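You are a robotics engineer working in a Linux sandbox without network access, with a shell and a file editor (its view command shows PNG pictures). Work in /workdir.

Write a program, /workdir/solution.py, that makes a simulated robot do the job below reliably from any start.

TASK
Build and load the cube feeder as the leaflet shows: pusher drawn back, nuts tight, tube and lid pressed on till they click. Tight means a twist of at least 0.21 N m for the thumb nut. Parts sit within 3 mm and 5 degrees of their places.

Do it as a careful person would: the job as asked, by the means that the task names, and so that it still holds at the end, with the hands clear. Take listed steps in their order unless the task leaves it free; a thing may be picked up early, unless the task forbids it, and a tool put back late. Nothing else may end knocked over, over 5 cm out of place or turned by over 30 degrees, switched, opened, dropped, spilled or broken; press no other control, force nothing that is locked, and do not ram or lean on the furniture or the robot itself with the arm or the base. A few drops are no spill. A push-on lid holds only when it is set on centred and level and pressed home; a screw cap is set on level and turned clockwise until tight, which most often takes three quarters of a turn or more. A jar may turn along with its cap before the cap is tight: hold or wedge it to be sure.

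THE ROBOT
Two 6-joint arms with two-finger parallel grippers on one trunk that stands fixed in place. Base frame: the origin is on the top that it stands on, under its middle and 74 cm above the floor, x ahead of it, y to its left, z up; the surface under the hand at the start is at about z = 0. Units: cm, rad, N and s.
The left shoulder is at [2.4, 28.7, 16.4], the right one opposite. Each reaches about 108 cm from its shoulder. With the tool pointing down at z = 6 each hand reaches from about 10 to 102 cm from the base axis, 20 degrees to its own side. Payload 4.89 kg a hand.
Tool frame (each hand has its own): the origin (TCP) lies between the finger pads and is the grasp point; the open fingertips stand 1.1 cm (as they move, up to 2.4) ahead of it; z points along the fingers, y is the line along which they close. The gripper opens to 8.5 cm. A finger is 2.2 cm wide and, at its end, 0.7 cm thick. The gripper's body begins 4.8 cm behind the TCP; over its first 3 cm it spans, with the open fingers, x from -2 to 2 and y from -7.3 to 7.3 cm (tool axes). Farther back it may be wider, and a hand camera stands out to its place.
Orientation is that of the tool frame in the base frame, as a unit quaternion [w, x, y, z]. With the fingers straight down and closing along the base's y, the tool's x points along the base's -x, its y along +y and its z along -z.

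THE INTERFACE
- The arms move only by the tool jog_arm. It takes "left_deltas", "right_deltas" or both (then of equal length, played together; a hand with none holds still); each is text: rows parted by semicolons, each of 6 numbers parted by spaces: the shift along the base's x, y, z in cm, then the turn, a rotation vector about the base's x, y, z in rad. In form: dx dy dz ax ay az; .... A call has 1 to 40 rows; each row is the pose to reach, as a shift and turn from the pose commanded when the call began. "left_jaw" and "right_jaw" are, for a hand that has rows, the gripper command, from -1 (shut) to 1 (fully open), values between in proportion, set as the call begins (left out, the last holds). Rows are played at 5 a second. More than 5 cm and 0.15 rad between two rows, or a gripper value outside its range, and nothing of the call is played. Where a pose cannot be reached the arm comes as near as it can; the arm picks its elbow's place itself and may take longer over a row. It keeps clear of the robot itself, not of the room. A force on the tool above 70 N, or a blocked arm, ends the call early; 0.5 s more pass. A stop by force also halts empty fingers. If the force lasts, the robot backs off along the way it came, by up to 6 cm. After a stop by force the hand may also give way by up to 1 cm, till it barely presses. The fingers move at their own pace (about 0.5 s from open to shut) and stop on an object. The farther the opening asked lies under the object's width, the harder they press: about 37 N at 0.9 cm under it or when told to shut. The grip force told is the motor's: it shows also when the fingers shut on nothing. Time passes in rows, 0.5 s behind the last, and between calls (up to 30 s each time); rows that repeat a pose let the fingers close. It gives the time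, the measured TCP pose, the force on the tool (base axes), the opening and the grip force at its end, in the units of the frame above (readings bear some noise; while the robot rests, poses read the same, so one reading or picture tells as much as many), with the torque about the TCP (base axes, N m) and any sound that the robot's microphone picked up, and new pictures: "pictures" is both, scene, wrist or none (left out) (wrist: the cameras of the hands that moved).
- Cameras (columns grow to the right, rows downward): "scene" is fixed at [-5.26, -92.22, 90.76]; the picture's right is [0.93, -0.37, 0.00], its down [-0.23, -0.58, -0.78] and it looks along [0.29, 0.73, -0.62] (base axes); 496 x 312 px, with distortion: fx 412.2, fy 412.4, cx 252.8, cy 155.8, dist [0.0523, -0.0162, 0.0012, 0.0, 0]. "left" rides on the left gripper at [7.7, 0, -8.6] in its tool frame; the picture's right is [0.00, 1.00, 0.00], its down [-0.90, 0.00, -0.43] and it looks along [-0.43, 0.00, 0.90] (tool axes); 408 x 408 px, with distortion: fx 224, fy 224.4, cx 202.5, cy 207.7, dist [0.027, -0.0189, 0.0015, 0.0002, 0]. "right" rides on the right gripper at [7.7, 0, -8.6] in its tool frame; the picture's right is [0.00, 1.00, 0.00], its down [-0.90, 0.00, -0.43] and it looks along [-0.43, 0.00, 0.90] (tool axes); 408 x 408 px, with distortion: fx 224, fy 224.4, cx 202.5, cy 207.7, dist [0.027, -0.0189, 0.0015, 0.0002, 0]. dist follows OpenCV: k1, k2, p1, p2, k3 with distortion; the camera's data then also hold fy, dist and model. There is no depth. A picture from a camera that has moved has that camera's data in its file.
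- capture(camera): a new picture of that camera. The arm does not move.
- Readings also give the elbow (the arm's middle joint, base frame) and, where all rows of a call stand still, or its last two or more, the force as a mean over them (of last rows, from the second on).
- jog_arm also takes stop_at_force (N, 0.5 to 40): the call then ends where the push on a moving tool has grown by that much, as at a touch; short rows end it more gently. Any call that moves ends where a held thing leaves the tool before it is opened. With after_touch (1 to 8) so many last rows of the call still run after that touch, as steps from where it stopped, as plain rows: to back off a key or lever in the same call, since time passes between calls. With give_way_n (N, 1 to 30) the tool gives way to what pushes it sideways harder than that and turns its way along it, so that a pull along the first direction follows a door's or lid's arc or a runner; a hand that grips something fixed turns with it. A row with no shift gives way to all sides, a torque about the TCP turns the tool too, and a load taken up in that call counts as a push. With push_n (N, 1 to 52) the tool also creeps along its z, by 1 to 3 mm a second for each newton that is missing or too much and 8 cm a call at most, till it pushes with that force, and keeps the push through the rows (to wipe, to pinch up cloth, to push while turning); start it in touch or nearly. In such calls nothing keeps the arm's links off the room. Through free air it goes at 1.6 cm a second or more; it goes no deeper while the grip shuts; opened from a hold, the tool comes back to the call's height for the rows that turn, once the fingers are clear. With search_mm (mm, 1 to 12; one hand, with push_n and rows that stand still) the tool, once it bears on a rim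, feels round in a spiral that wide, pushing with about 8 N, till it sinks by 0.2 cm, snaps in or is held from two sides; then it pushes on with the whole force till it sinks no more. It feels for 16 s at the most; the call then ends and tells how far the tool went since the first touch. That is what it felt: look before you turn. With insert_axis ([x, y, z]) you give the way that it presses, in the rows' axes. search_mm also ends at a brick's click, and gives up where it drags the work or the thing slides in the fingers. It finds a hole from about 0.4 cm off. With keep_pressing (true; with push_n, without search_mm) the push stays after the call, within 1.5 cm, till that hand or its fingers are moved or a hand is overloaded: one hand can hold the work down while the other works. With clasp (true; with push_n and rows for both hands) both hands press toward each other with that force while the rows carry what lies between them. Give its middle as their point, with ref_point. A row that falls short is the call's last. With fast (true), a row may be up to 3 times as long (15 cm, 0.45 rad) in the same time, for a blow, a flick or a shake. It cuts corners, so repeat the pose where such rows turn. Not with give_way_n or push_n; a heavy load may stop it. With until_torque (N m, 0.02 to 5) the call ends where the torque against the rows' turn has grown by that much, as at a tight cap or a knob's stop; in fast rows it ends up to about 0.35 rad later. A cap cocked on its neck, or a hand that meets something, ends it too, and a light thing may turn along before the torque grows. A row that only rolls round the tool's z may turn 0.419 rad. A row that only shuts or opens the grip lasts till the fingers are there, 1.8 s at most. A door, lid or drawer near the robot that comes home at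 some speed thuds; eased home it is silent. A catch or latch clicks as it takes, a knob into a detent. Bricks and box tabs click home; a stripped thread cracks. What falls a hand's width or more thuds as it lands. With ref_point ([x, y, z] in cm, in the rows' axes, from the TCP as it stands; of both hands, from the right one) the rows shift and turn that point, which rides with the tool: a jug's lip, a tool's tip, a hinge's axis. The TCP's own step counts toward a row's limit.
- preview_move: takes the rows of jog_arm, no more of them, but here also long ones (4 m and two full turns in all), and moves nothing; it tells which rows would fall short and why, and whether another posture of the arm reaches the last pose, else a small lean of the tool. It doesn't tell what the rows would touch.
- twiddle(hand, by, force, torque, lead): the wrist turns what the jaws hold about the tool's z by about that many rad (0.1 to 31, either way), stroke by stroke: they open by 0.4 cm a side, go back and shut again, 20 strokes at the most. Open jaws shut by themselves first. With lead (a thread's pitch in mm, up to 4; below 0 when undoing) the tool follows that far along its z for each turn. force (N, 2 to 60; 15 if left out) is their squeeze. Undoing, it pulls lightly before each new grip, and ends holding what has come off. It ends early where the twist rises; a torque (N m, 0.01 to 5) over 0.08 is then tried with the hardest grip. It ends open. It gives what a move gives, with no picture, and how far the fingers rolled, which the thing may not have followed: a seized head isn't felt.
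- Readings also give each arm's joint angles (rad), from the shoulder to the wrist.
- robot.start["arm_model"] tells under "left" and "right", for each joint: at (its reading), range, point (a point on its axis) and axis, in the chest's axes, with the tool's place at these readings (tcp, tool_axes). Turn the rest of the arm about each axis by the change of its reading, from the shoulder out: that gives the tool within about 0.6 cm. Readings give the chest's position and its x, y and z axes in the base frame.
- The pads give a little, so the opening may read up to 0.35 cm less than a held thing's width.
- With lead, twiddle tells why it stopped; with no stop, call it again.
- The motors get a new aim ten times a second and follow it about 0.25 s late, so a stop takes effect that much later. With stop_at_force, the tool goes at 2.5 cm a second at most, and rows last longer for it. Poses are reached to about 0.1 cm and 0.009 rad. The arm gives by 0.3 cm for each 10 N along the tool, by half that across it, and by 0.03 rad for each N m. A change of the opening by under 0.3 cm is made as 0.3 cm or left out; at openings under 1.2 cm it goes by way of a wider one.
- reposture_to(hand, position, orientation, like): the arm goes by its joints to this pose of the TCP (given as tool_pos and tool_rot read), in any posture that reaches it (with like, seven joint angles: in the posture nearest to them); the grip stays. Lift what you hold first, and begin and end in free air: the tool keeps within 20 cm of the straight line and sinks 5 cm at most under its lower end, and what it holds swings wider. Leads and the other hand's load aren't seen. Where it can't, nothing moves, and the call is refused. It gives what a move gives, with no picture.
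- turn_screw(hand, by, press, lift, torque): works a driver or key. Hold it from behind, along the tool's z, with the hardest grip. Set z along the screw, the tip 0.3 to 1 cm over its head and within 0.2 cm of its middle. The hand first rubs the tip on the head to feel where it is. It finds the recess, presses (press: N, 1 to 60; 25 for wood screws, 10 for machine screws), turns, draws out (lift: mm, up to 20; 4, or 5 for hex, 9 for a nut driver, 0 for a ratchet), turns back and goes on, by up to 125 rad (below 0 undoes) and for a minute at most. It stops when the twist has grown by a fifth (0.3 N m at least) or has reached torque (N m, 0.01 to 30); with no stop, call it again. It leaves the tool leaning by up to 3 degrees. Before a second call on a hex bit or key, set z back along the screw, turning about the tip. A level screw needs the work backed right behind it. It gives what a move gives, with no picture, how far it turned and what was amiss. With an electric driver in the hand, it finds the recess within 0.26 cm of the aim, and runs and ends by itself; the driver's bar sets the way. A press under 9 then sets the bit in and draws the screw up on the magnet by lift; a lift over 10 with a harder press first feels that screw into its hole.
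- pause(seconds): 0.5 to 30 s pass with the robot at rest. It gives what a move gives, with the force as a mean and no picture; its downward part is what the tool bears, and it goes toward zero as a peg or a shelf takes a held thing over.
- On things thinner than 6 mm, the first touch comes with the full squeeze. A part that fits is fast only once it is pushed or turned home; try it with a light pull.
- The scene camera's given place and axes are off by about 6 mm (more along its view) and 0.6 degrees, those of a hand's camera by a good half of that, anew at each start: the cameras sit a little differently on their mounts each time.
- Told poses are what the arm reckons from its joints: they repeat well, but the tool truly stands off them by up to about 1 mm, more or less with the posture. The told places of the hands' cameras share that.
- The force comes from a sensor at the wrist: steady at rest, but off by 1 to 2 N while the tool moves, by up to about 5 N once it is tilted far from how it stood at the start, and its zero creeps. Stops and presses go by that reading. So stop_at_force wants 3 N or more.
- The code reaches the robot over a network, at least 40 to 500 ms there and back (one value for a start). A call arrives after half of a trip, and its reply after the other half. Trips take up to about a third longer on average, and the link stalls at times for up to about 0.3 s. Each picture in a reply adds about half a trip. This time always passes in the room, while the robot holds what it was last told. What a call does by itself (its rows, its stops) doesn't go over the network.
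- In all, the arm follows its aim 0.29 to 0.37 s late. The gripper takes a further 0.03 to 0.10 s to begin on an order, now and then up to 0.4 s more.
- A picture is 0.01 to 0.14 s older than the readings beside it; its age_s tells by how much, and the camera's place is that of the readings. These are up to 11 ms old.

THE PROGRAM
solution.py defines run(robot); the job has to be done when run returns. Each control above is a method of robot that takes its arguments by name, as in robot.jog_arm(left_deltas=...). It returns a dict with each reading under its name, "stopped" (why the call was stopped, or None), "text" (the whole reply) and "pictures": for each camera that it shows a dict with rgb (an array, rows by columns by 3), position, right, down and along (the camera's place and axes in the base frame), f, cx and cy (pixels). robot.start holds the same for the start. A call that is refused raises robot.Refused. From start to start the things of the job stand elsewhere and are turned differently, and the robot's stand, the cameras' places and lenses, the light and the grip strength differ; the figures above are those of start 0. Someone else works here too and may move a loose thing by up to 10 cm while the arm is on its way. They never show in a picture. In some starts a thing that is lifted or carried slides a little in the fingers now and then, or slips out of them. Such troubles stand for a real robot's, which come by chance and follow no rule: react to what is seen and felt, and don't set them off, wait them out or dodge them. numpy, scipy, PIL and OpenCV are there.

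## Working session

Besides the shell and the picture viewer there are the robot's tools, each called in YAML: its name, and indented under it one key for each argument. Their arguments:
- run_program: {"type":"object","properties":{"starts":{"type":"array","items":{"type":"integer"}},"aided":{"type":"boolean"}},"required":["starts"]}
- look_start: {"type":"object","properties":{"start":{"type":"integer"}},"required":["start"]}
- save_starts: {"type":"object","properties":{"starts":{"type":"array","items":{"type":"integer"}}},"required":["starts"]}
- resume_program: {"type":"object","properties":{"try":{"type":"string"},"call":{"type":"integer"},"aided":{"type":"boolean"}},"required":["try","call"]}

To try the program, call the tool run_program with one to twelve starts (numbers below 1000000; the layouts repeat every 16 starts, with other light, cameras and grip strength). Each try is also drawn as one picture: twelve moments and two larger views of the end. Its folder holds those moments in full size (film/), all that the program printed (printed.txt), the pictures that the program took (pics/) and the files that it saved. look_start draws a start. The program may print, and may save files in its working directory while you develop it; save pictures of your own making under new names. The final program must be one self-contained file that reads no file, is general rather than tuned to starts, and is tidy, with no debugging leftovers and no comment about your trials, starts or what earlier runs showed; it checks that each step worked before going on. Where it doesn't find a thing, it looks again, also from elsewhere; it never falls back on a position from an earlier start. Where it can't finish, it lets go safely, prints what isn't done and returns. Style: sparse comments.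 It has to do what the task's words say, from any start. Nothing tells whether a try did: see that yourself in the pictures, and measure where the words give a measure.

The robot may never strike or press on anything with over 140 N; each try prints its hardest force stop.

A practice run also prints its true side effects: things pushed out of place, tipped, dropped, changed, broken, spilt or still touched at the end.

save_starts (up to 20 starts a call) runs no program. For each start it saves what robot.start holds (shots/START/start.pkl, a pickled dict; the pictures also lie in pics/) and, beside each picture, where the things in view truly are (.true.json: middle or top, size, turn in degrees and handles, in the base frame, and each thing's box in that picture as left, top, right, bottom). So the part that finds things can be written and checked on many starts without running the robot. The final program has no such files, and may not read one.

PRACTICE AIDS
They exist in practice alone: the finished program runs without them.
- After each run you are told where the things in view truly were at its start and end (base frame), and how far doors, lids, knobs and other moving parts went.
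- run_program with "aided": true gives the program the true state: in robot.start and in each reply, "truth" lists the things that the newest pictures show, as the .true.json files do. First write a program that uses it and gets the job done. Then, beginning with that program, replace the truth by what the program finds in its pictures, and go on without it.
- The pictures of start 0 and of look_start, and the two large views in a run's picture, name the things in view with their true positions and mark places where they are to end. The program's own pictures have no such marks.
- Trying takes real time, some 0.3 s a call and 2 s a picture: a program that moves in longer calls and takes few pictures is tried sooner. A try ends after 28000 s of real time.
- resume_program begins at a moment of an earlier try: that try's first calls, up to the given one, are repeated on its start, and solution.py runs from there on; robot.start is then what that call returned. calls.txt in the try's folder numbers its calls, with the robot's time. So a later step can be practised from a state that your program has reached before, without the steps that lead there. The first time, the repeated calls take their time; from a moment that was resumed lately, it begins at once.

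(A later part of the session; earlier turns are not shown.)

```bash
cd /workdir/dev; cat p2_vision.py
```

```text
# ---------------------------------------------------------------- pictures

class Eye:
    """What has been learnt about a hand camera: its mount error, lens scale and the board's colour in it."""

    def __init__(self):
        self.mount, self.zoom, self.tint = np.eye(4), 1.0, None


def step_up(x, width):
    return np.clip(0.5 + x / width, 0, 1)


class View:
    def __init__(self, picture, tool, width, eye):
        self.tool, self.width, self.eye = tool, width, eye
        self.lens = [float(picture[k]) for k in ("f", "fy", "cx", "cy")] + list(picture["dist"])
        u, _, vt = np.linalg.svd(np.array([picture["right"], picture["down"], picture["along"]], float).T)
        self.told = pose(picture["position"])
        self.told[:3, :3] = u @ vt
        self.image = cv2.GaussianBlur(np.asarray(picture["rgb"], np.float32), (0, 0), 0.6)
        self.size = np.array(self.image.shape[1::-1])
        self.fingers = finger_solids(width)
        self.free = self._free_pixels()
        self.masks = self._classify()

    @property
    def camera(self):
        return self.told @ self.eye.mount

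    def project(self, X):
        f, fy, cx, cy, k1, k2, p1, p2, k3 = self.lens
        Y = apply(inv(self.camera), np.atleast_2d(X))
        depth = np.maximum(Y[:, 2], 0.3)
        x, y = Y[:, 0] / depth, Y[:, 1] / depth
        r2 = np.minimum(x * x + y * y, 2.0)
        g = 1 + r2 * (k1 + r2 * (k2 + r2 * k3))
        return np.c_[f * (x * g + 2 * p1 * x * y + p2 * (r2 + 2 * x * x)),
                     fy * (y * g + p1 * (r2 + 2 * y * y) + 2 * p2 * x * y)] * self.eye.zoom + (cx, cy)

    def point_at(self, uv, z):
        f, fy, cx, cy = self.lens[:4]
        K = np.array([[f * self.eye.zoom, 0, cx], [0, fy * self.eye.zoom, cy], [0, 0, 1]])
        xy = cv2.undistortPoints(np.array([[uv]], float), K, np.array(self.lens[4:], float))[0, 0]
        origin, ray = self.camera[:3, 3], self.camera[:3, :3] @ np.r_[xy, 1]
        return origin + ray * (z - origin[2]) / min(ray[2], -0.05)

    def scale_at(self, point):
        return self.lens[0] / max(apply(inv(self.camera), point)[2], 1.0)

    def draw(self, solids, T):
        mask = np.zeros(self.image.shape[:2], np.uint8)
        uv = np.clip(self.project(apply(T, np.vstack([s.corners for s in solids]))), -2000, 2000)
        for corners in np.split(uv, np.cumsum([len(s.corners) for s in solids])[:-1]):
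            cv2.fillConvexPoly(mask, cv2.convexHull(np.round(corners * 16).astype(np.int32)), 1, shift=4)
        return mask

    def lookup(self, mask, uv):
        ij = np.round(uv).astype(int)
        inside = ((ij >= 3) & (ij < self.size - 3)).all(1)
        ij = np.clip(ij, 0, self.size - 1)
        return np.where(inside, mask[ij[:, 1], ij[:, 0]], 0)

    def sees(self, X):
        return self.lookup(self.free, self.project(X)) > 0

    def _free_pixels(self):
        flanks = [box(-1, 1, s * self.width / 2, s * 16, -6, reach_of(self.width) - 4.4) for s in (1, -1)]
        hand = self.draw(self.fingers + flanks, self.tool)
        hand[int(0.92 * self.size[1]):] = 1
        return 1 - cv2.dilate(hand, np.ones((9, 9), np.uint8))

    def _classify(self):
        """Soft masks of the kit's colours, from log colour ratios taken against the board's."""
        logs = np.log(cv2.GaussianBlur(self.image, (0, 0), 0.5) + 4)
        u, v, light = logs[..., 0] - logs[..., 1], logs[..., 2] - logs[..., 1], logs.mean(2)
        usable = (self.free > 0) & (light > 4.0)
        if self.eye.tint is None:
            counts, us, vs = np.histogram2d(u[usable], v[usable], 20, [(-0.4, -0.04), (-0.25, 0.2)])
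            i, j = np.unravel_index(cv2.GaussianBlur(counts, (0, 0), 1).argmax(), counts.shape)
            self.eye.tint = np.array([us[i:i + 2].mean(), vs[j:j + 2].mean()])
        board = usable & (np.hypot(u - self.eye.tint[0], v - self.eye.tint[1]) < 0.05)
        if board.sum() > 8000:
            self.eye.tint = np.array([np.median(u[board]), np.median(v[board])])
        u, v = u - self.eye.tint[0], v - self.eye.tint[1]
        ground = board | (usable & (np.hypot(u - 0.32, v + 0.33) < 0.1))
        light = light - (np.median(light[ground]) if ground.sum() > 500 else 5.0)
        around = cv2.morphologyEx(np.minimum(light, 0.05), cv2.MORPH_CLOSE, np.ones((61, 61), np.uint8))
        shade = np.maximum(around, -0.3) - light
        grey = step_up(v + 0.2, 0.08) * step_up(0.16 - v, 0.08) * step_up(u + 0.12, 0.08) * step_up(0.36 - u, 0.08)
        masks = {
            "blue": step_up(v - 0.14, 0.1),
            "green": step_up(-u - 0.17, 0.15) * step_up(-v - 0.14, 0.1),
            "red": step_up(u - 0.58, 0.2) * step_up(v + 0.42, 0.1),
            "yellow": step_up(-v - 0.62, 0.15) * step_up(0.45 - u, 0.06) * step_up(u + 0.05, 0.1),
            "orange": step_up(-v - 0.54, 0.12) * step_up(u - 0.37, 0.06),
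            "dark": grey * step_up(shade - 0.42 + 2 * (np.minimum(u, 0.14) - 0.06), 0.15),
            "white": grey * step_up(u - 0.06, 0.04) * step_up(light + 0.12, 0.15),
            "board": step_up(0.075 - np.hypot(u, v), 0.04) * step_up(0.6 - shade, 0.15),
            "wood": step_up(0.15 - np.hypot(u - 0.32, v + 0.33), 0.05)}
        return {name: mask.astype(np.float32) for name, mask in masks.items()}


# ---------------------------------------------------------------- model fitting

def visible_edges(view, shape, T, blockers, held):
    """The model's edge points that show in this view, with their pixels and their normals there."""
    X, eye = apply(T, shape.points), view.camera[:3, 3]
    uv = view.project(X)
    keep = np.flatnonzero(view.lookup(np.ones_like(view.free) if held else view.free, uv))
    own_eye = apply(inv(T), eye)
    P = shape.points[keep]
    ray = (P - own_eye) / np.linalg.norm(P - own_eye, axis=1)[:, None]
    hidden = shape.blocks(P, own_eye) | (shape.smooth[keep] & (shape.distance(P + 0.03 * ray, True) < 0))
    keep = keep[~hidden]
    for other, place in blockers:
        back = inv(place)
        keep = keep[~other.blocks(apply(back, X[keep]), apply(back, eye), 0.1)]
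    if held:
        back = inv(view.tool)
        for finger in view.fingers:
            keep = keep[~finger.blocks(apply(back, X[keep]), apply(back, eye), 0.1)]
    along = view.project(X[keep] + 0.02 * shape.tangents[keep] @ T[:3, :3].T) - uv[keep]
    length = np.linalg.norm(along, axis=1)
    long = length > 0.006 * view.scale_at(T[:3, 3])
    normals = np.c_[-along[long, 1], along[long, 0]] / length[long, None]
    return X[keep[long]], uv[keep[long]], normals


def nearest_edges(image, uv, normals, reach, falling):
    """Offset and strength of the best step in the image along each normal."""
    s = np.arange(-reach - 1, reach + 1.01, 0.25)
    tangents = normals[:, ::-1] * (-1, 1)
    line = uv[:, None] + s[None, :, None] * normals[:, None]
    profile = sum(cv2.remap(image, (line + k * tangents[:, None]).astype(np.float32), None, cv2.INTER_CUBIC,
                            borderMode=cv2.BORDER_REPLICATE) for k in (-1, 0, 1)) / 3
    change = profile[:, :-4] - profile[:, 4:]
    g = 60 * change if falling else np.linalg.norm(change, axis=2)
    s = s[2:-2]
    peak = (g[:, 1:-1] >= g[:, :-2]) & (g[:, 1:-1] > g[:, 2:])
    merit = np.where(peak, np.sqrt(np.maximum(g[:, 1:-1], 0)) * np.exp(-(s[1:-1] / reach) ** 2), 0)
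    i, j = np.arange(len(uv)), merit.argmax(1) + 1
    a, b, c = g[i, j - 1], g[i, j], g[i, j + 1]
    offset = s[j] + 0.125 * np.clip((a - c) / np.minimum(a - 2 * b + c, -1e-6), -1, 1)
    return offset, np.where(merit.max(1) > 0, b, 0)


def measure(view, shape, T, reach, colour=None, blockers=(), held=False):
    """Edge offsets in pixels, their weights, and how they change with the point's place.

    With a colour, only the outline is matched, to that colour's mask."""
    X, uv, normals = visible_edges(view, shape, T, blockers, held)
    if colour and len(X):
        mask = view.draw(shape.solids, T)
        side = view.lookup(mask, uv - 1.5 * normals).astype(int) - view.lookup(mask, uv + 1.5 * normals)
        X, uv, normals = X[side != 0], uv[side != 0], (normals * side[:, None])[side != 0]
    if not len(X):
        return X, np.zeros(0), np.zeros(0), np.zeros((0, 3)), np.zeros(0)
    offset, strength = nearest_edges(view.masks[colour] if colour else view.image, uv, normals, reach, bool(colour))
    Y = apply(inv(view.camera), X)
    radial = (normals * Y[:, :2]).sum(1) / Y[:, 2]
    slope = (np.c_[normals, -radial] * (view.lens[0] / Y[:, 2:])) @ view.camera[:3, :3].T
    return X, offset, np.clip((strength - 3) / 10, 0, 1), slope, radial * view.lens[0]


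def robust_step(J, offset, weight, reach, prior, pull):
    """Least squares that discounts stray edges. The prior is a weight matrix that draws the step to pull."""
    step = np.zeros(J.shape[1])
    for scale in (reach, 0.5 * reach, 0.3 * reach, 0.3 * reach):
        w = weight / (1 + ((offset - J @ step) / scale) ** 2)
        step = np.linalg.solve(J.T @ (J * w[:, None]) + prior, J.T @ (w * offset) + prior @ pull)
    return step


def nudged(T, pivot, step):
    return pose(pivot + step[:3], step[3:6]) @ pose(-pivot) @ T


LOOSE = (3, 3, 1, 0.4, 0.4, 1)
FLAT = (3, 3, 0.004, 0.0003, 0.0003, 1)


def align(shape, T, views, reaches, spread=LOOSE, anchor=None, axes=np.eye(3), **options):
    """Moves the model onto the pictures' edges, held near anchor by spread (shifts, turns) along axes."""
    anchor = T if anchor is None else anchor
    A = np.kron(np.eye(2), axes)
    prior = A @ np.diag(1 / np.square(spread)) @ A.T
    for reach in reaches:
        pivot = apply(T, shape.middle)
        X, offset, weight, slope, _ = map(np.concatenate, zip(*[measure(v, shape, T, reach, **options) for v in views]))
        J = np.c_[slope, np.cross(X - pivot, slope)]
        pull = np.r_[apply(anchor, shape.middle) - pivot, turn_between(T, anchor)]
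        T = nudged(T, pivot, robust_step(J, offset, weight, reach, prior, pull))
    return T


def support(shape, T, views, **options):
    """The share of the model's visible edges that the pictures bear out."""
    _, offset, weight, _, _ = map(np.concatenate, zip(*[measure(v, shape, T, 1.5, **options) for v in views]))
    return float((np.minimum(2 * weight, 1) * np.exp(-(offset / 0.9) ** 2)).sum() / max(len(offset), 25))


def stencil(view, shape, T):
    """The model's silhouette and a band around it."""
    inside = view.draw(shape.solids, T)
    size = 2 * int(np.clip(0.35 * view.scale_at(T[:3, 3]), 2, 6)) + 1
    return inside, cv2.dilate(inside, np.ones((size, size), np.uint8)) - inside


def open_pixels(view, blockers):
    free = view.free
    for other, place in blockers:
        free = free & (1 - view.draw(other.solids, place))
    return free


def coverage(part, T, views, blockers=(), unseen=0.0):
    """How well the silhouette is filled with the part's colour, less what spills over: 1 at best."""
    scores = []
    for view in views:
        free, mask = open_pixels(view, blockers) > 0, view.masks[part.colour]
        inside, band = (m > 0 for m in stencil(view, part.shape, T))
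        if (inside & free).sum() > max(20, 0.4 * inside.sum()) and (band & free).any():
            scores.append(mask[inside & free].mean() - mask[band & free].mean())
    return float(np.mean(scores)) if scores else unseen


def rest_at(shape, R, xy, floor):
    corners = apply(R, shape.corners)
    middle = apply(R, shape.middle)
    return placed(R, (xy[0] - middle[0], xy[1] - middle[1], floor - corners[:, 2].min()))


def slide_to_match(part, T, view, signed, radius):
    """Shifts the model over the ground to where its silhouette best matches the mask."""
    inside, band = stencil(view, part.shape, T)
    x, y, w, h = cv2.boundingRect(inside + band)
    if inside.sum() < 10:
        return -1.0, T
    kernel = (inside / inside.sum() - band / max(band.sum(), 1))[y:y + h, x:x + w].astype(np.float32)
    centre = apply(T, part.shape.centre)
    r = int(min(radius * view.scale_at(centre), 60))
    match = cv2.matchTemplate(signed[y + 60 - r:y + 60 + h + r, x + 60 - r:x + 60 + w + r], kernel, cv2.TM_CCORR)
    _, score, _, best = cv2.minMaxLoc(match)
    return score, shifted(T, view.point_at(view.project(centre)[0] + best - r, centre[2]) - centre)


def recognise(part, views, uv, floor, bed_gap, blockers, finalists, seed=None):
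    """The best pose of the part near pixel uv of the first view, and its score."""
    first, shape = views[0], part.shape
    mask = np.where(open_pixels(first, blockers) > 0, first.masks[part.colour], np.float32(0.3))
    mask = cv2.copyMakeBorder(mask, 60, 60, 60, 60, cv2.BORDER_CONSTANT, value=0.3)
    tried = []
    for R in part.rests:
        T = rest_at(shape, R, (0, 0), floor)
        centre = apply(T, shape.centre)
        score, T = slide_to_match(part, shifted(T, first.point_at(uv, centre[2]) - centre), first, mask, 2.0)
        tried.append((score, T))
    tried = sorted(tried, key=lambda t: -t[0])[:5 * finalists]
    tried = sorted(tried, key=lambda t: -t[0] - 2 * coverage(part, t[1], views[1:], blockers))
    starts = [] if seed is None else [seed]
    for _, T in tried:
        if len(starts) < finalists and all(turn_apart(part, T, S) > 0.3 for S in starts):
            starts.append(T)
    results = []
    for T in starts:
        px = np.clip(0.6 * first.scale_at(T[:3, 3]), 4, 10)
        T = align(shape, T, views, (px, px, 0.7 * px, 0.5 * px, 2.5), colour=part.colour, blockers=blockers)
        T = align(shape, T, views, (2.5, 2, 1.5, 1.2), blockers=blockers)
        gap = bed_gap(apply(T, shape.hull))
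        afloat = max(0, gap - 0.5, -2 * (gap + 0.3))
        score = (coverage(part, T, views, blockers) + support(shape, T, views, blockers=blockers)) / 2
        results.append((score - 0.15 * afloat - 0.02 * tilt_of(part.most_upright(T)), part.most_upright(T)))
    return max(results, key=lambda r: r[0])


def turn_apart(part, A, B):
    traces = [np.sum((A @ S)[:3, :3] * B[:3, :3]) for S in part.symmetries]
    return float(np.arccos(np.clip((max(traces) - 1) / 2, -1, 1)))


def blobs(view, part, blockers=()):
    """Pixels at the middles of patches of the part's colour that are about its size."""
    mask = ((view.masks[part.colour] > 0.5) & (open_pixels(view, blockers) > 0)).astype(np.uint8)
    mask = cv2.morphologyEx(mask, cv2.MORPH_OPEN, np.ones((2, 2), np.uint8))
    count, labels, stats, middles = cv2.connectedComponentsWithStats(mask)
    full = PI * part.shape.radius ** 2
    found = []
    for k in range(1, count):
        scale = view.scale_at(view.point_at(middles[k], 2.0))
        area = stats[k, cv2.CC_STAT_AREA] / scale ** 2
        if 0.06 * full < area < 6 * full:
            found.append(middles[k])
        if 0.9 * full < area < 6 * full:
            pixels = np.argwhere(labels == k)[:, ::-1]
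            axis = np.linalg.svd(pixels - middles[k], full_matrices=False)[2][0]
            side = (pixels - middles[k]) @ axis > 0
            found += [pixels[side].mean(0), pixels[~side].mean(0)]
    return found


def best_shift(view, shape, T, reach, blockers=()):
    """The shift in pixels that lays most of the model's edges on edges of the picture."""
    _, uv, normals = visible_edges(view, shape, T, blockers, False)
    if len(uv) < 25:
        return np.zeros(2)
    image = cv2.GaussianBlur(view.image, (0, 0), 1.0)
    gx, gy = cv2.Sobel(image, -1, 1, 0) / 8, cv2.Sobel(image, -1, 0, 1) / 8
    shifts = np.array(list(itertools.product(np.arange(-reach, reach + 0.1, 1.0), repeat=2)), np.float32)
    at = (uv[None, ::2] + shifts[:, None]).astype(np.float32)
    across = sum(cv2.remap(g, at, None, cv2.INTER_LINEAR) * normals[::2, k, None] for k, g in enumerate((gx, gy)))
    return shifts[np.sqrt(np.minimum(np.linalg.norm(across, axis=2), 25)).sum(1).argmax()]


def calibrate(eye, shape, T, views, height_spread):
    """Fits the camera's mount and lens scale along with the pose of a thing seen from several sides."""
    anchor = T
    spread = np.r_[3, 3, height_spread, 0.01, 0.01, 1, 0.5, 0.5, 0.7, 0.01, 0.01, 0.01, 0.003]
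    for reach in (18, 12, 8, 5, 4, 3, 2, 1.5, 1.2, 1.2):
        pivot, rows = apply(T, shape.middle), []
        for view in views:
            X, offset, weight, slope, radial = measure(view, shape, T, reach)
            if reach > 6:
                offset = visible_edges(view, shape, T, (), False)[2] @ best_shift(view, shape, T, reach)
                weight = np.full(len(X), 0.1)
            own_slope, Y = slope @ view.camera[:3, :3], apply(inv(view.camera), X)
            rows.append((np.c_[slope, np.cross(X - pivot, slope), -own_slope, -np.cross(Y, own_slope), radial],
                         offset, 0.1 * weight))
        pull = np.r_[apply(anchor, shape.middle) - pivot, turn_between(T, anchor),
                     -eye.mount[:3, 3], turn_between(eye.mount, np.eye(4)), 1 - eye.zoom]
        step = robust_step(*map(np.concatenate, zip(*rows)), reach, np.diag(1 / spread ** 2), pull)
        T = nudged(T, pivot, step)
        eye.mount = eye.mount @ pose(step[6:9], step[9:12])
        eye.zoom += step[12]
    return T


# ---------------------------------------------------------------- maps of the bench

CELL = 0.4
MAP_X, MAP_Y = np.arange(4, 76, CELL), np.arange(-70, 60, CELL)


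def cell_point(i, j):
    return np.array([MAP_X[0] + CELL * i, MAP_Y[0] + CELL * j])


def ground_map(views, names, z):
    """The named colours' share as seen on the level z, and whether each cell was seen at all."""
    x, y = np.meshgrid(MAP_X, MAP_Y, indexing="ij")
    X = np.c_[x.ravel(), y.ravel(), np.full(x.size, z)]
    total, weight = np.zeros(x.size), np.zeros(x.size)
    for view in views:
        uv = view.project(X)
        eye = view.camera[:3, 3]
        w = view.lookup(view.free, uv) * ((eye[2] - z) / np.linalg.norm(X - eye, axis=1)) ** 12
        total += w * view.lookup(sum(view.masks[name] for name in names), uv)
        weight += w
    return (total / np.maximum(weight, 1e-9)).reshape(x.shape).astype(np.float32), weight.reshape(x.shape) > 0


def largest_patch(share, closing):
    mask = cv2.morphologyEx((share > 0.5).astype(np.uint8), cv2.MORPH_OPEN, np.ones((3, 3), np.uint8))
    mask = cv2.morphologyEx(mask, cv2.MORPH_CLOSE, np.ones((closing, closing), np.uint8))
    count, labels, stats, _ = cv2.connectedComponentsWithStats(mask)
    if count < 2:
        return np.zeros((0, 2))
    return cell_point(*np.nonzero(labels == 1 + stats[1:, cv2.CC_STAT_AREA].argmax())).T


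def find_board(views):
    cells = largest_patch(ground_map(views, ["board"], BOARD_TOP)[0], 9)
    if len(cells) * CELL ** 2 < 600:
        return None
    middle, sides, angle = cv2.minAreaRect(cells.astype(np.float32))
    if abs(max(sides) - BOARD_SIZE[1]) > 5:
        return None
    return pose((*middle, 0), (0, 0, wrap(np.radians(angle) + (PI / 2 if sides[0] > sides[1] else 0), PI)))


def find_leaflet(views):
    """The pose of the middle of the leaflet's lower edge, x pointing behind it."""
    cells = largest_patch(ground_map(views, ["white"], 0.0)[0], 3)
    if len(cells) * CELL ** 2 < 150:
        return None
    ys = np.unique(cells[:, 1])
    xs = np.array([cells[cells[:, 1] == y, 0].min() for y in ys])
    lines = [(slope, x - slope * y) for slope in np.arange(-0.3, 0.3, 0.01) for x, y in zip(xs[::6], ys[::6])]
    near = max((np.abs(xs - slope * ys - x0) < 0.45 for slope, x0 in lines), key=np.sum)
    slope, x0 = np.polyfit(ys[near], xs[near], 1)
    low = cells[cells[:, 0] - slope * cells[:, 1] - x0 < 11, 1]
    y = (low.min() + low.max()) / 2
    return pose((x0 + slope * y - CELL / 2, y, 0), (0, 0, -np.arctan(slope)))


def base_guesses(views):
    """Likely poses of the base, from its dark plate and its light blocks and walls."""
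    x, y = np.meshgrid(*[np.arange(-28, 29) * CELL] * 2, indexing="ij")
    layers = [ground_map(views, names, BOARD_TOP + z)[0]
              for names, z in ((["dark"], FLOOR), (["white", "blue"], BLOCK_TOP), (["white"], 1.8))]
    guesses = []
    for yaw in np.radians(np.arange(0, 360, 5)):
        a, b = x * np.cos(yaw) + y * np.sin(yaw), np.abs(y * np.cos(yaw) - x * np.sin(yaw))
        plate, middle = (np.abs(a) < 8.4) & (b < 5.6), np.abs(a - CHUTE_X) < 2.4
        rim = (np.abs(a) < 9.6) & (b < 6.8) & ~plate
        wings = plate & ~middle & (b > 2.3)
        blocks = middle & (b > 1.5) & (b < 5.3)
        walls = ~middle & (np.abs(a + 0.3) < 7.8) & (b < 2.1) & ((b > 1.5) | (np.abs(a + 0.3) > 7.15))
        pairs = ((wings, rim), (blocks, wings), (walls, wings))
        score = sum(cv2.filter2D(layer, -1, (on / on.sum() - off / off.sum()).astype(np.float32))
                    for layer, (on, off) in zip(layers, pairs))
        i, j = np.unravel_index(score.argmax(), score.shape)
        guesses.append((score[i, j], pose((*cell_point(i, j), BOARD_TOP), (0, 0, yaw))))
    guesses.sort(key=lambda g: -g[0])
    best = [T for score, T in guesses[:2] if score > 0.7]
    return best + [T @ pose((shift, 0, 0)) @ rot_z(PI) for T in best[:1] for shift in (0, 2 * CHUTE_X)]
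```

```bash
cd /workdir/dev; cat p3_motion.py
```

```text
# ---------------------------------------------------------------- arms

class Trouble(Exception):
    """A step did not go as planned and may be tried again."""


def screw(point, axis, angle):
    T = np.eye(4)
    T[:3, :3] = cv2.Rodrigues(axis * angle)[0]
    T[:3, 3] = point - T[:3, :3] @ point
    return T


def least_distance(A, B):
    return np.linalg.norm(A[:, None] - B[None], axis=2).min()


def rods(*points):
    return np.vstack([np.linspace(a, b, 12) for a, b in zip(points, points[1:])])


def upper_links(joints):
    return rods(joints[0] * (1, 1, 0), joints[0], joints[1], joints[2] + joints[1] - joints[0])


MAST = rods(np.zeros(3), 30 * UP, 60 * UP)
HAND_TIPS = [(8, 0, -10), (0, 6, -5), (0, -6, -5), (0, 4, 0), (0, -4, 0), (0, 0, -14)]


class Arm:
    def __init__(self, robot, side, readings):
        self.robot, self.side, self.readings, self.eye = robot, side, readings, Eye()
        self.sign = 1 if side == "left" else -1
        self.part = self.grasp = self.grip = None
        self.calibrated = False
        self.missed, self.heard = [], ""
        model = robot.start["arm_model"][side]
        chest = pose(robot.start["chest position"])
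        chest[:3, :3] = np.array(robot.start["chest axes"], float).T
        self.live = [i for i, axis in enumerate(model["axis"]) if norm(axis) > 0.5]
        self.points = apply(chest, np.array(model["point"])[self.live])
        self.axes = np.array([chest[:3, :3] @ model["axis"][i] / norm(model["axis"][i]) for i in self.live])
        self.q0, self.range = np.array(model["at"])[self.live], np.array(model["range"])[self.live]
        self.tool0 = self.tool
        self.roll_sign = np.sign(self.axes[-1] @ self.tool0[:3, 2])
        self.rest = placed(DOWN, (40, self.sign * 44, 30))
        self.neighbour = upper_links(self.forward(self.inverse(self.rest))[2]) * (1, -1, 1)

    def reading(self, name):
        return self.readings[f"{self.side}_{name}"]

    @property
    def tool(self):
        w, x, y, z = self.reading("tool_rot")
        return pose(self.reading("tool_pos"), Rotation.from_quat([x, y, z, w]).as_rotvec())

    @property
    def width(self):
        return float(np.clip(self.reading("grip_width"), 0, FULL_OPEN))

    @property
    def force(self):
        return np.array(self.reading("force"), float)

    @property
    def twist(self):
        """The torque that resists a clockwise turn of the tool."""
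        return -float(self.tool[:3, 2] @ self.reading("ft_torque"))

    @property
    def joints(self):
        return np.array(self.reading("joint angles"), float)[self.live]

    @property
    def holding(self):
        return self.part is not None and self.width > self.grasp.width - 0.6 and self.reading("finger_force") > 5

    def forward(self, q):
        T, columns = np.eye(4), []
        for point, axis, angle in zip(self.points, self.axes, q - self.q0):
            columns.append((apply(T, point), T[:3, :3] @ axis))
            T = T @ screw(point, axis, angle)
        T = T @ self.tool0
        points, axes = map(np.array, zip(*columns))
        return T, np.c_[np.cross(axes, T[:3, 3] - points) / 30, axes].T, points

    def inverse(self, goal):
        q = self.q0.copy()
        q[-1] += self.roll_sign * yaw_of(inv(self.tool0) @ goal)
        for _ in range(30):
            T, J, _ = self.forward(q)
            error = np.r_[(goal[:3, 3] - T[:3, 3]) / 30, turn_between(T, goal)]
            if norm(error) < 2e-3:
                q[-1] = wrap(q[-1])
                return q
            step = np.linalg.solve(J.T @ J + 1e-3 * np.eye(6), J.T @ error)
            q += step / max(1, np.abs(step).max() / 0.4)
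        return None

    def clear_of_robot(self, q, spare):
        tool, _, joints = self.forward(q)
        own, wrist, hand = upper_links(joints), rods(*joints[3:]), apply(tool, HAND_TIPS)
        return all(least_distance(A, B) > least + spare for A, B, least in (
            (wrist[12:], own[:12], 19.6), (wrist[:12], own[:12], 15.5), (hand, own, 11.5), (wrist, MAST, 10),
            (hand, MAST, 9), (wrist, self.neighbour, 18), (hand, self.neighbour, 12.5)))

    def solve(self, goal, spare=0.6, roll_margin=0.25):
        """Joint angles for this tool pose in the arm's own posture, or None where it cannot be taken."""
        if any(norm(goal[:3, 3] - T[:3, 3]) < 3 and norm(turn_between(goal, T)) < 0.25 for T in self.missed):
            return None
        q = self.inverse(goal)
        if q is None or abs(np.sin(q[4])) < 0.35 or q[3] > 3.0:
            return None
        margin = np.r_[np.full(5, 0.02 + 0.04 * spare), roll_margin]
        within = (q > self.range[:, 0] + margin) & (q < self.range[:, 1] - margin)
        return q if within.all() and self.clear_of_robot(q, spare) else None

    def call(self, control, **arguments):
        try:
            reply = getattr(self.robot, control)(**arguments)
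        except self.robot.Refused as refusal:
            raise Trouble(f"{control} was refused: {refusal}")
        self.readings.update(reply)
        self.heard += str(reply.get("heard") or "")
        return reply

    def play(self, deltas, width=None, **options):
        if width is not None:
            options[f"{self.side}_jaw"] = float(np.clip(2 * width / FULL_OPEN - 1, -1, 1))
        rows = ";".join(" ".join(f"{v:.4f}" for v in row) for row in deltas)
        return self.call("jog_arm", **{f"{self.side}_deltas": rows}, **options)

    def jog(self, goals, width=None, **options):
        start = self.tool
        return self.play([np.r_[T[:3, 3] - start[:3, 3], turn_between(start, T)] for T in goals], width, **options)

    def line(self, A, B, roll=0.0, stride=4.0):
        """Poses from A to B, on which the wrist's last joint takes the given roll."""
        unrolled = B @ rot_z(-roll)
        turn = norm(turn_between(A, unrolled)) + abs(roll)
        n = int(np.ceil(max(norm(B[:3, 3] - A[:3, 3]) / stride, turn / 0.135, 1)))
        return [blend(A, unrolled, s) @ rot_z(s * roll) for s in np.arange(1, n + 1) / n]

    def follow(self, goals, width=None):
        goals = list(goals)
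        while goals:
            start, n = self.tool, min(len(goals), 40)
            if norm(goals[0][:3, 3] - start[:3, 3]) > 4.9 or norm(turn_between(start, goals[0])) > 0.148:
                goals = self.line(start, goals[0]) + goals[1:]
                continue
            stopped = self.jog(goals[:n], width)["stopped"]
            if stopped:
                raise Trouble(f"the {self.side} arm was stopped: {stopped}")
            goals = goals[n:]

    def move(self, goal, width=None, stride=4.0):
        self.follow(self.line(self.tool, goal, stride=stride), width)

    def back_off(self, distance):
        self.move(self.tool @ pose((0, 0, -distance)), stride=1.5)

    def set_width(self, width):
        self.follow([self.tool] * 2, width)

    def feel(self, goal, force, stride=0.3):
        """Goes toward goal till the tool meets that force; tells whether it did."""
        stride = max(stride, norm(goal[:3, 3] - self.tool[:3, 3]) / 38)
        stopped = self.jog(self.line(self.tool, goal, stride=stride), stop_at_force=force)["stopped"]
        if stopped and "force" not in stopped:
            raise Trouble(f"the {self.side} arm was stopped: {stopped}")
        return bool(stopped)

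    def press(self, force, seconds=1.0, **options):
        return self.play(np.zeros((int(5 * seconds), 6)), push_n=force, **options)

    def roll(self, angle, shift=np.zeros(3), width=None, **options):
        """Shifts while the fingers move, then rolls about the tool's own axis."""
        axis, n = self.tool[:3, 2], int(np.ceil(abs(angle) / 0.4))
        shares = np.r_[np.zeros(0 if width is None else 3), np.arange(1, n + 1) / max(n, 1)]
        return self.play([np.r_[shift, s * angle * axis] for s in shares], width, **options)

    def steady_twist(self):
        self.call("pause", seconds=0.5)
        return self.twist

    def roll_left(self):
        """How far the wrist can still roll clockwise."""
        return self.range[-1, 1] - 0.12 - self.roll_sign * self.joints[-1]

    def settle(self, goal, point=(0, 0, 0), tolerance=0.035):
        """Trims the pose till this point of the tool stands over its goal."""
        for trial in range(6):
            error = apply(goal, point) - apply(self.tool, point)
            turn = turn_between(self.tool, goal)
            if norm(error[:2]) < tolerance + 0.006 * trial and abs(error[2]) < 0.12 and norm(turn) < 0.008:
                return
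            gain = 1.0 if norm(error) > 0.15 else 0.7
            step = np.r_[gain * error, turn * (norm(turn) > 0.005)]
            self.move(nudged(self.tool, apply(self.tool, point), step), stride=1.0)

    def look(self):
        picture = self.call("capture", camera=self.side)["pictures"][self.side]
        return View(picture, self.tool, self.width, self.eye)


# ---------------------------------------------------------------- what is in the way

BOARD = Shape([box(-BOARD_SIZE[0] / 2, BOARD_SIZE[0] / 2, -BOARD_SIZE[1] / 2, BOARD_SIZE[1] / 2, 0, BOARD_TOP)], step=0.6)
LEAFLET = Shape([Solid(np.array([[-0.2, -1], [20, -1], [14, 27], [13, 27], [-0.2, 0.5]]), -21.5, 21.5)], step=9)


class Bench:
    """Where things are, and how near a set of points comes to them."""

    def __init__(self):
        self.parts = kit_parts()
        self.board = self.leaflet = self.base = None
        self.clutter = np.zeros((len(MAP_X), len(MAP_Y)), np.float32)

    def assembly(self, without=None):
        return [(BASE, self.base)] + [(p.shape, p.pose) for p in self.parts.values() if p.fitted and p is not without]

    def things(self, without=None):
        things = [(p.shape, p.pose) for p in self.parts.values() if p.pose is not None and p is not without]
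        if self.base is not None:
            things.append((BASE, self.base))
        if self.leaflet is not None:
            things.append((LEAFLET, self.leaflet @ rot_x(PI / 2)))
        return things

    def ground_gap(self, X):
        gap = X[:, 2]
        return gap if self.board is None else np.minimum(gap, BOARD.distance(apply(inv(self.board), X)))

    def bed_gap(self, X):
        """How far these points float over, or sink into, what a loose part may lie on."""
        return min([self.ground_gap(X).min()] + [shape.distance(apply(inv(T), X)).min() for shape, T in self.assembly()])

    def gap(self, X, without=None):
        """Each point's distance from the nearest thing, the table and the board aside; 3 at most."""
        cells = np.round((X[:, :2] - cell_point(0, 0)) / CELL).astype(int)
        cells = np.clip(cells, 0, np.array(self.clutter.shape) - 1)
        heights = self.clutter[cells[:, 0], cells[:, 1]]
        gap = np.where(heights > 0, np.minimum(X[:, 2] - heights, 3.0), 3.0)
        for shape, T in self.things(without):
            local = apply(inv(T), X)
            near = np.linalg.norm(local - shape.middle, axis=1) < shape.radius + 3
            if near.any():
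                gap[near] = np.minimum(gap[near], shape.distance(local[near]))
        return gap

    def room(self, T, points, without=None):
        """The hand's distance from the ground and from things, with more asked for its body."""
        X, extra = apply(T, points), np.clip(-0.2 * (points[:, 2] + 1), 0, 0.8)
        return (self.ground_gap(X) - extra).min(), (self.gap(X, without) - extra).min()

    def off_board(self, point):
        return (np.abs(apply(inv(self.board), (*point[:2], 0))[:2]) - np.array(BOARD_SIZE) / 2).max()

    def level_at(self, point):
        return BOARD_TOP if self.off_board(point) < 0 else 0.0

    def in_work_area(self, point):
        if self.off_board(point) > 16:
            return False
        x, y, _ = apply(inv(self.leaflet), point)
        return abs(y) > 21 or x < 0.5 * point[2] - 0.5

    def note_clutter(self, views):
        """Takes whatever is neither table, board nor part of the kit as standing in the way."""
        ground, seen = ground_map(views, ["wood", "board"], 0.6)
        cells = np.argwhere(seen & (ground < 0.3))
        X = np.c_[cell_point(*cells.T).T, np.zeros(len(cells))]
        known = BOARD.distance(apply(inv(self.board), X + 0.6 * UP)) < 1
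        for view in views:
            drawn = sum(view.draw(shape.all_solids, T) for shape, T in self.things())
            known |= view.lookup(cv2.dilate(drawn, np.ones((7, 7), np.uint8)), view.project(X + 0.6 * UP)) > 0
        mask = np.zeros(ground.shape, np.uint8)
        mask[tuple(cells[~known].T)] = 1
        depth = cv2.distanceTransform(cv2.morphologyEx(mask, cv2.MORPH_OPEN, np.ones((2, 2), np.uint8)), cv2.DIST_L2, 3)
        heights = np.where(depth > 0, np.clip(3.5 * (depth * CELL - 0.6), 1.4, 8), 0).astype(np.float32)
        self.clutter = cv2.dilate(heights, np.ones((3, 3), np.uint8))


# ---------------------------------------------------------------- grasps

X_AXIS, Y_AXIS = np.eye(3)[:2]


class Grasp:
    """The pads close along axis on a point of the part; their tips pass it by depth along approach."""

    def __init__(self, point, axis, width, approach, depth, play=0.8):
        self.width, self.depth = width, depth
        self.opening = min(width + 2 * play, FULL_OPEN)
        self.play = play
        self.tool = pose(np.asarray(point, float) + (depth - reach_of(width)) * approach)
        self.tool[:3, :3] = np.c_[np.cross(axis, approach), axis, approach]


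def round_axes(n):
    return [R[:3, 0] for R in spins(n)]


def fitting_grasps(part):
    """Grasps from straight above, with which the part can be put in its place."""
    point, axes, width, depth = {
        PUSHER: ((-2.4, 0, 2.6), [Y_AXIS, -Y_AXIS], 2.8, 1.0),
        BRIDGE: ((0, 0, 1.4), round_axes(4), 4.2, 0.42),
        NUT: ((0, 0, 1.1), round_axes(24)[1::2], 2.9, 0.4),
        TUBE: ((0, 0, 6.1), round_axes(4), 4.0, 0.9),
        CUBE: ((0, 0, 2.0), round_axes(4), 2.5, 0.5),
        LID: ((0, 0, 0.7), round_axes(4), 4.7, 0.45)}[part.shape]
    return [Grasp(point, axis, width, -UP, depth, play) for play in (0.9, 0.45) for axis in axes]


def pinches(part):
    """Every pair of faces that the pads can hold: their middle, their normal and their distance."""
    return {
        PUSHER: [((-1.5, 0, 1.3), Y_AXIS, 2.8), ((-2.72, 0, 3.4), Y_AXIS, 2.8), ((-2.72, 0, 3.8), X_AXIS, 1.55),
                 ((0, 0, 1.3), X_AXIS, 7.0), ((0.8, 0, 1.2), UP, 2.4)],
        BRIDGE: [((0, 0, 1.4), X_AXIS, 4.2), ((0, 0, 1.4), Y_AXIS, 4.2)]
        + [((0, y, 0.4), X_AXIS, 4.8) for y in (0, -3.8, 3.8)] + [((0, y, 0.4), UP, 0.8) for y in (-4, 4)],
        NUT: [((0, 0, 1.0), axis, 2.9) for axis in round_axes(24)[1:12:2]] + [((0, 0, 0.75), UP, 1.5)],
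        TUBE: [((0, 0, z), axis, w) for axis in (X_AXIS, Y_AXIS) for z, w in ((6.1, 4.0), (3.3, 3.3), (1.2, 3.3))],
        CUBE: [((0, 0, 1.25), axis, 2.5) for axis in (X_AXIS, Y_AXIS, UP)],
        LID: [((0, 0, 0.6), axis, 4.7) for axis in (X_AXIS, Y_AXIS)]
        + [((0, 0, 1.9), axis, 1.85) for axis in round_axes(8)[:4]]}[part.shape]


def handling_grasps(part, most_lean):
    """Grasps from all round each pinch, for setting a part down elsewhere or another way up."""
    for point, axis, width in pinches(part):
        first = X_AXIS if abs(axis[2]) > 0.5 else -UP
        shut = hand_points(width + 0.25)
        for lean, depth in itertools.product(np.radians(np.arange(0, 360, 15)), (1.0, 0.6, 0.3, 0.05)):
            approach = pose(turn=axis * lean)[:3, :3] @ first
            grasp = Grasp(point, axis, width, approach, depth)
            if lean_of(part.pose @ grasp.tool) < most_lean and part.shape.distance(apply(grasp.tool, shut)).min() > 0.02:
                for sense, play in itertools.product((1, -1), (0.8, 0.4)):
                    yield Grasp(point, sense * axis, width, approach, depth, play)


def lean_of(tool):
    return PI - tilt_of(tool)
```

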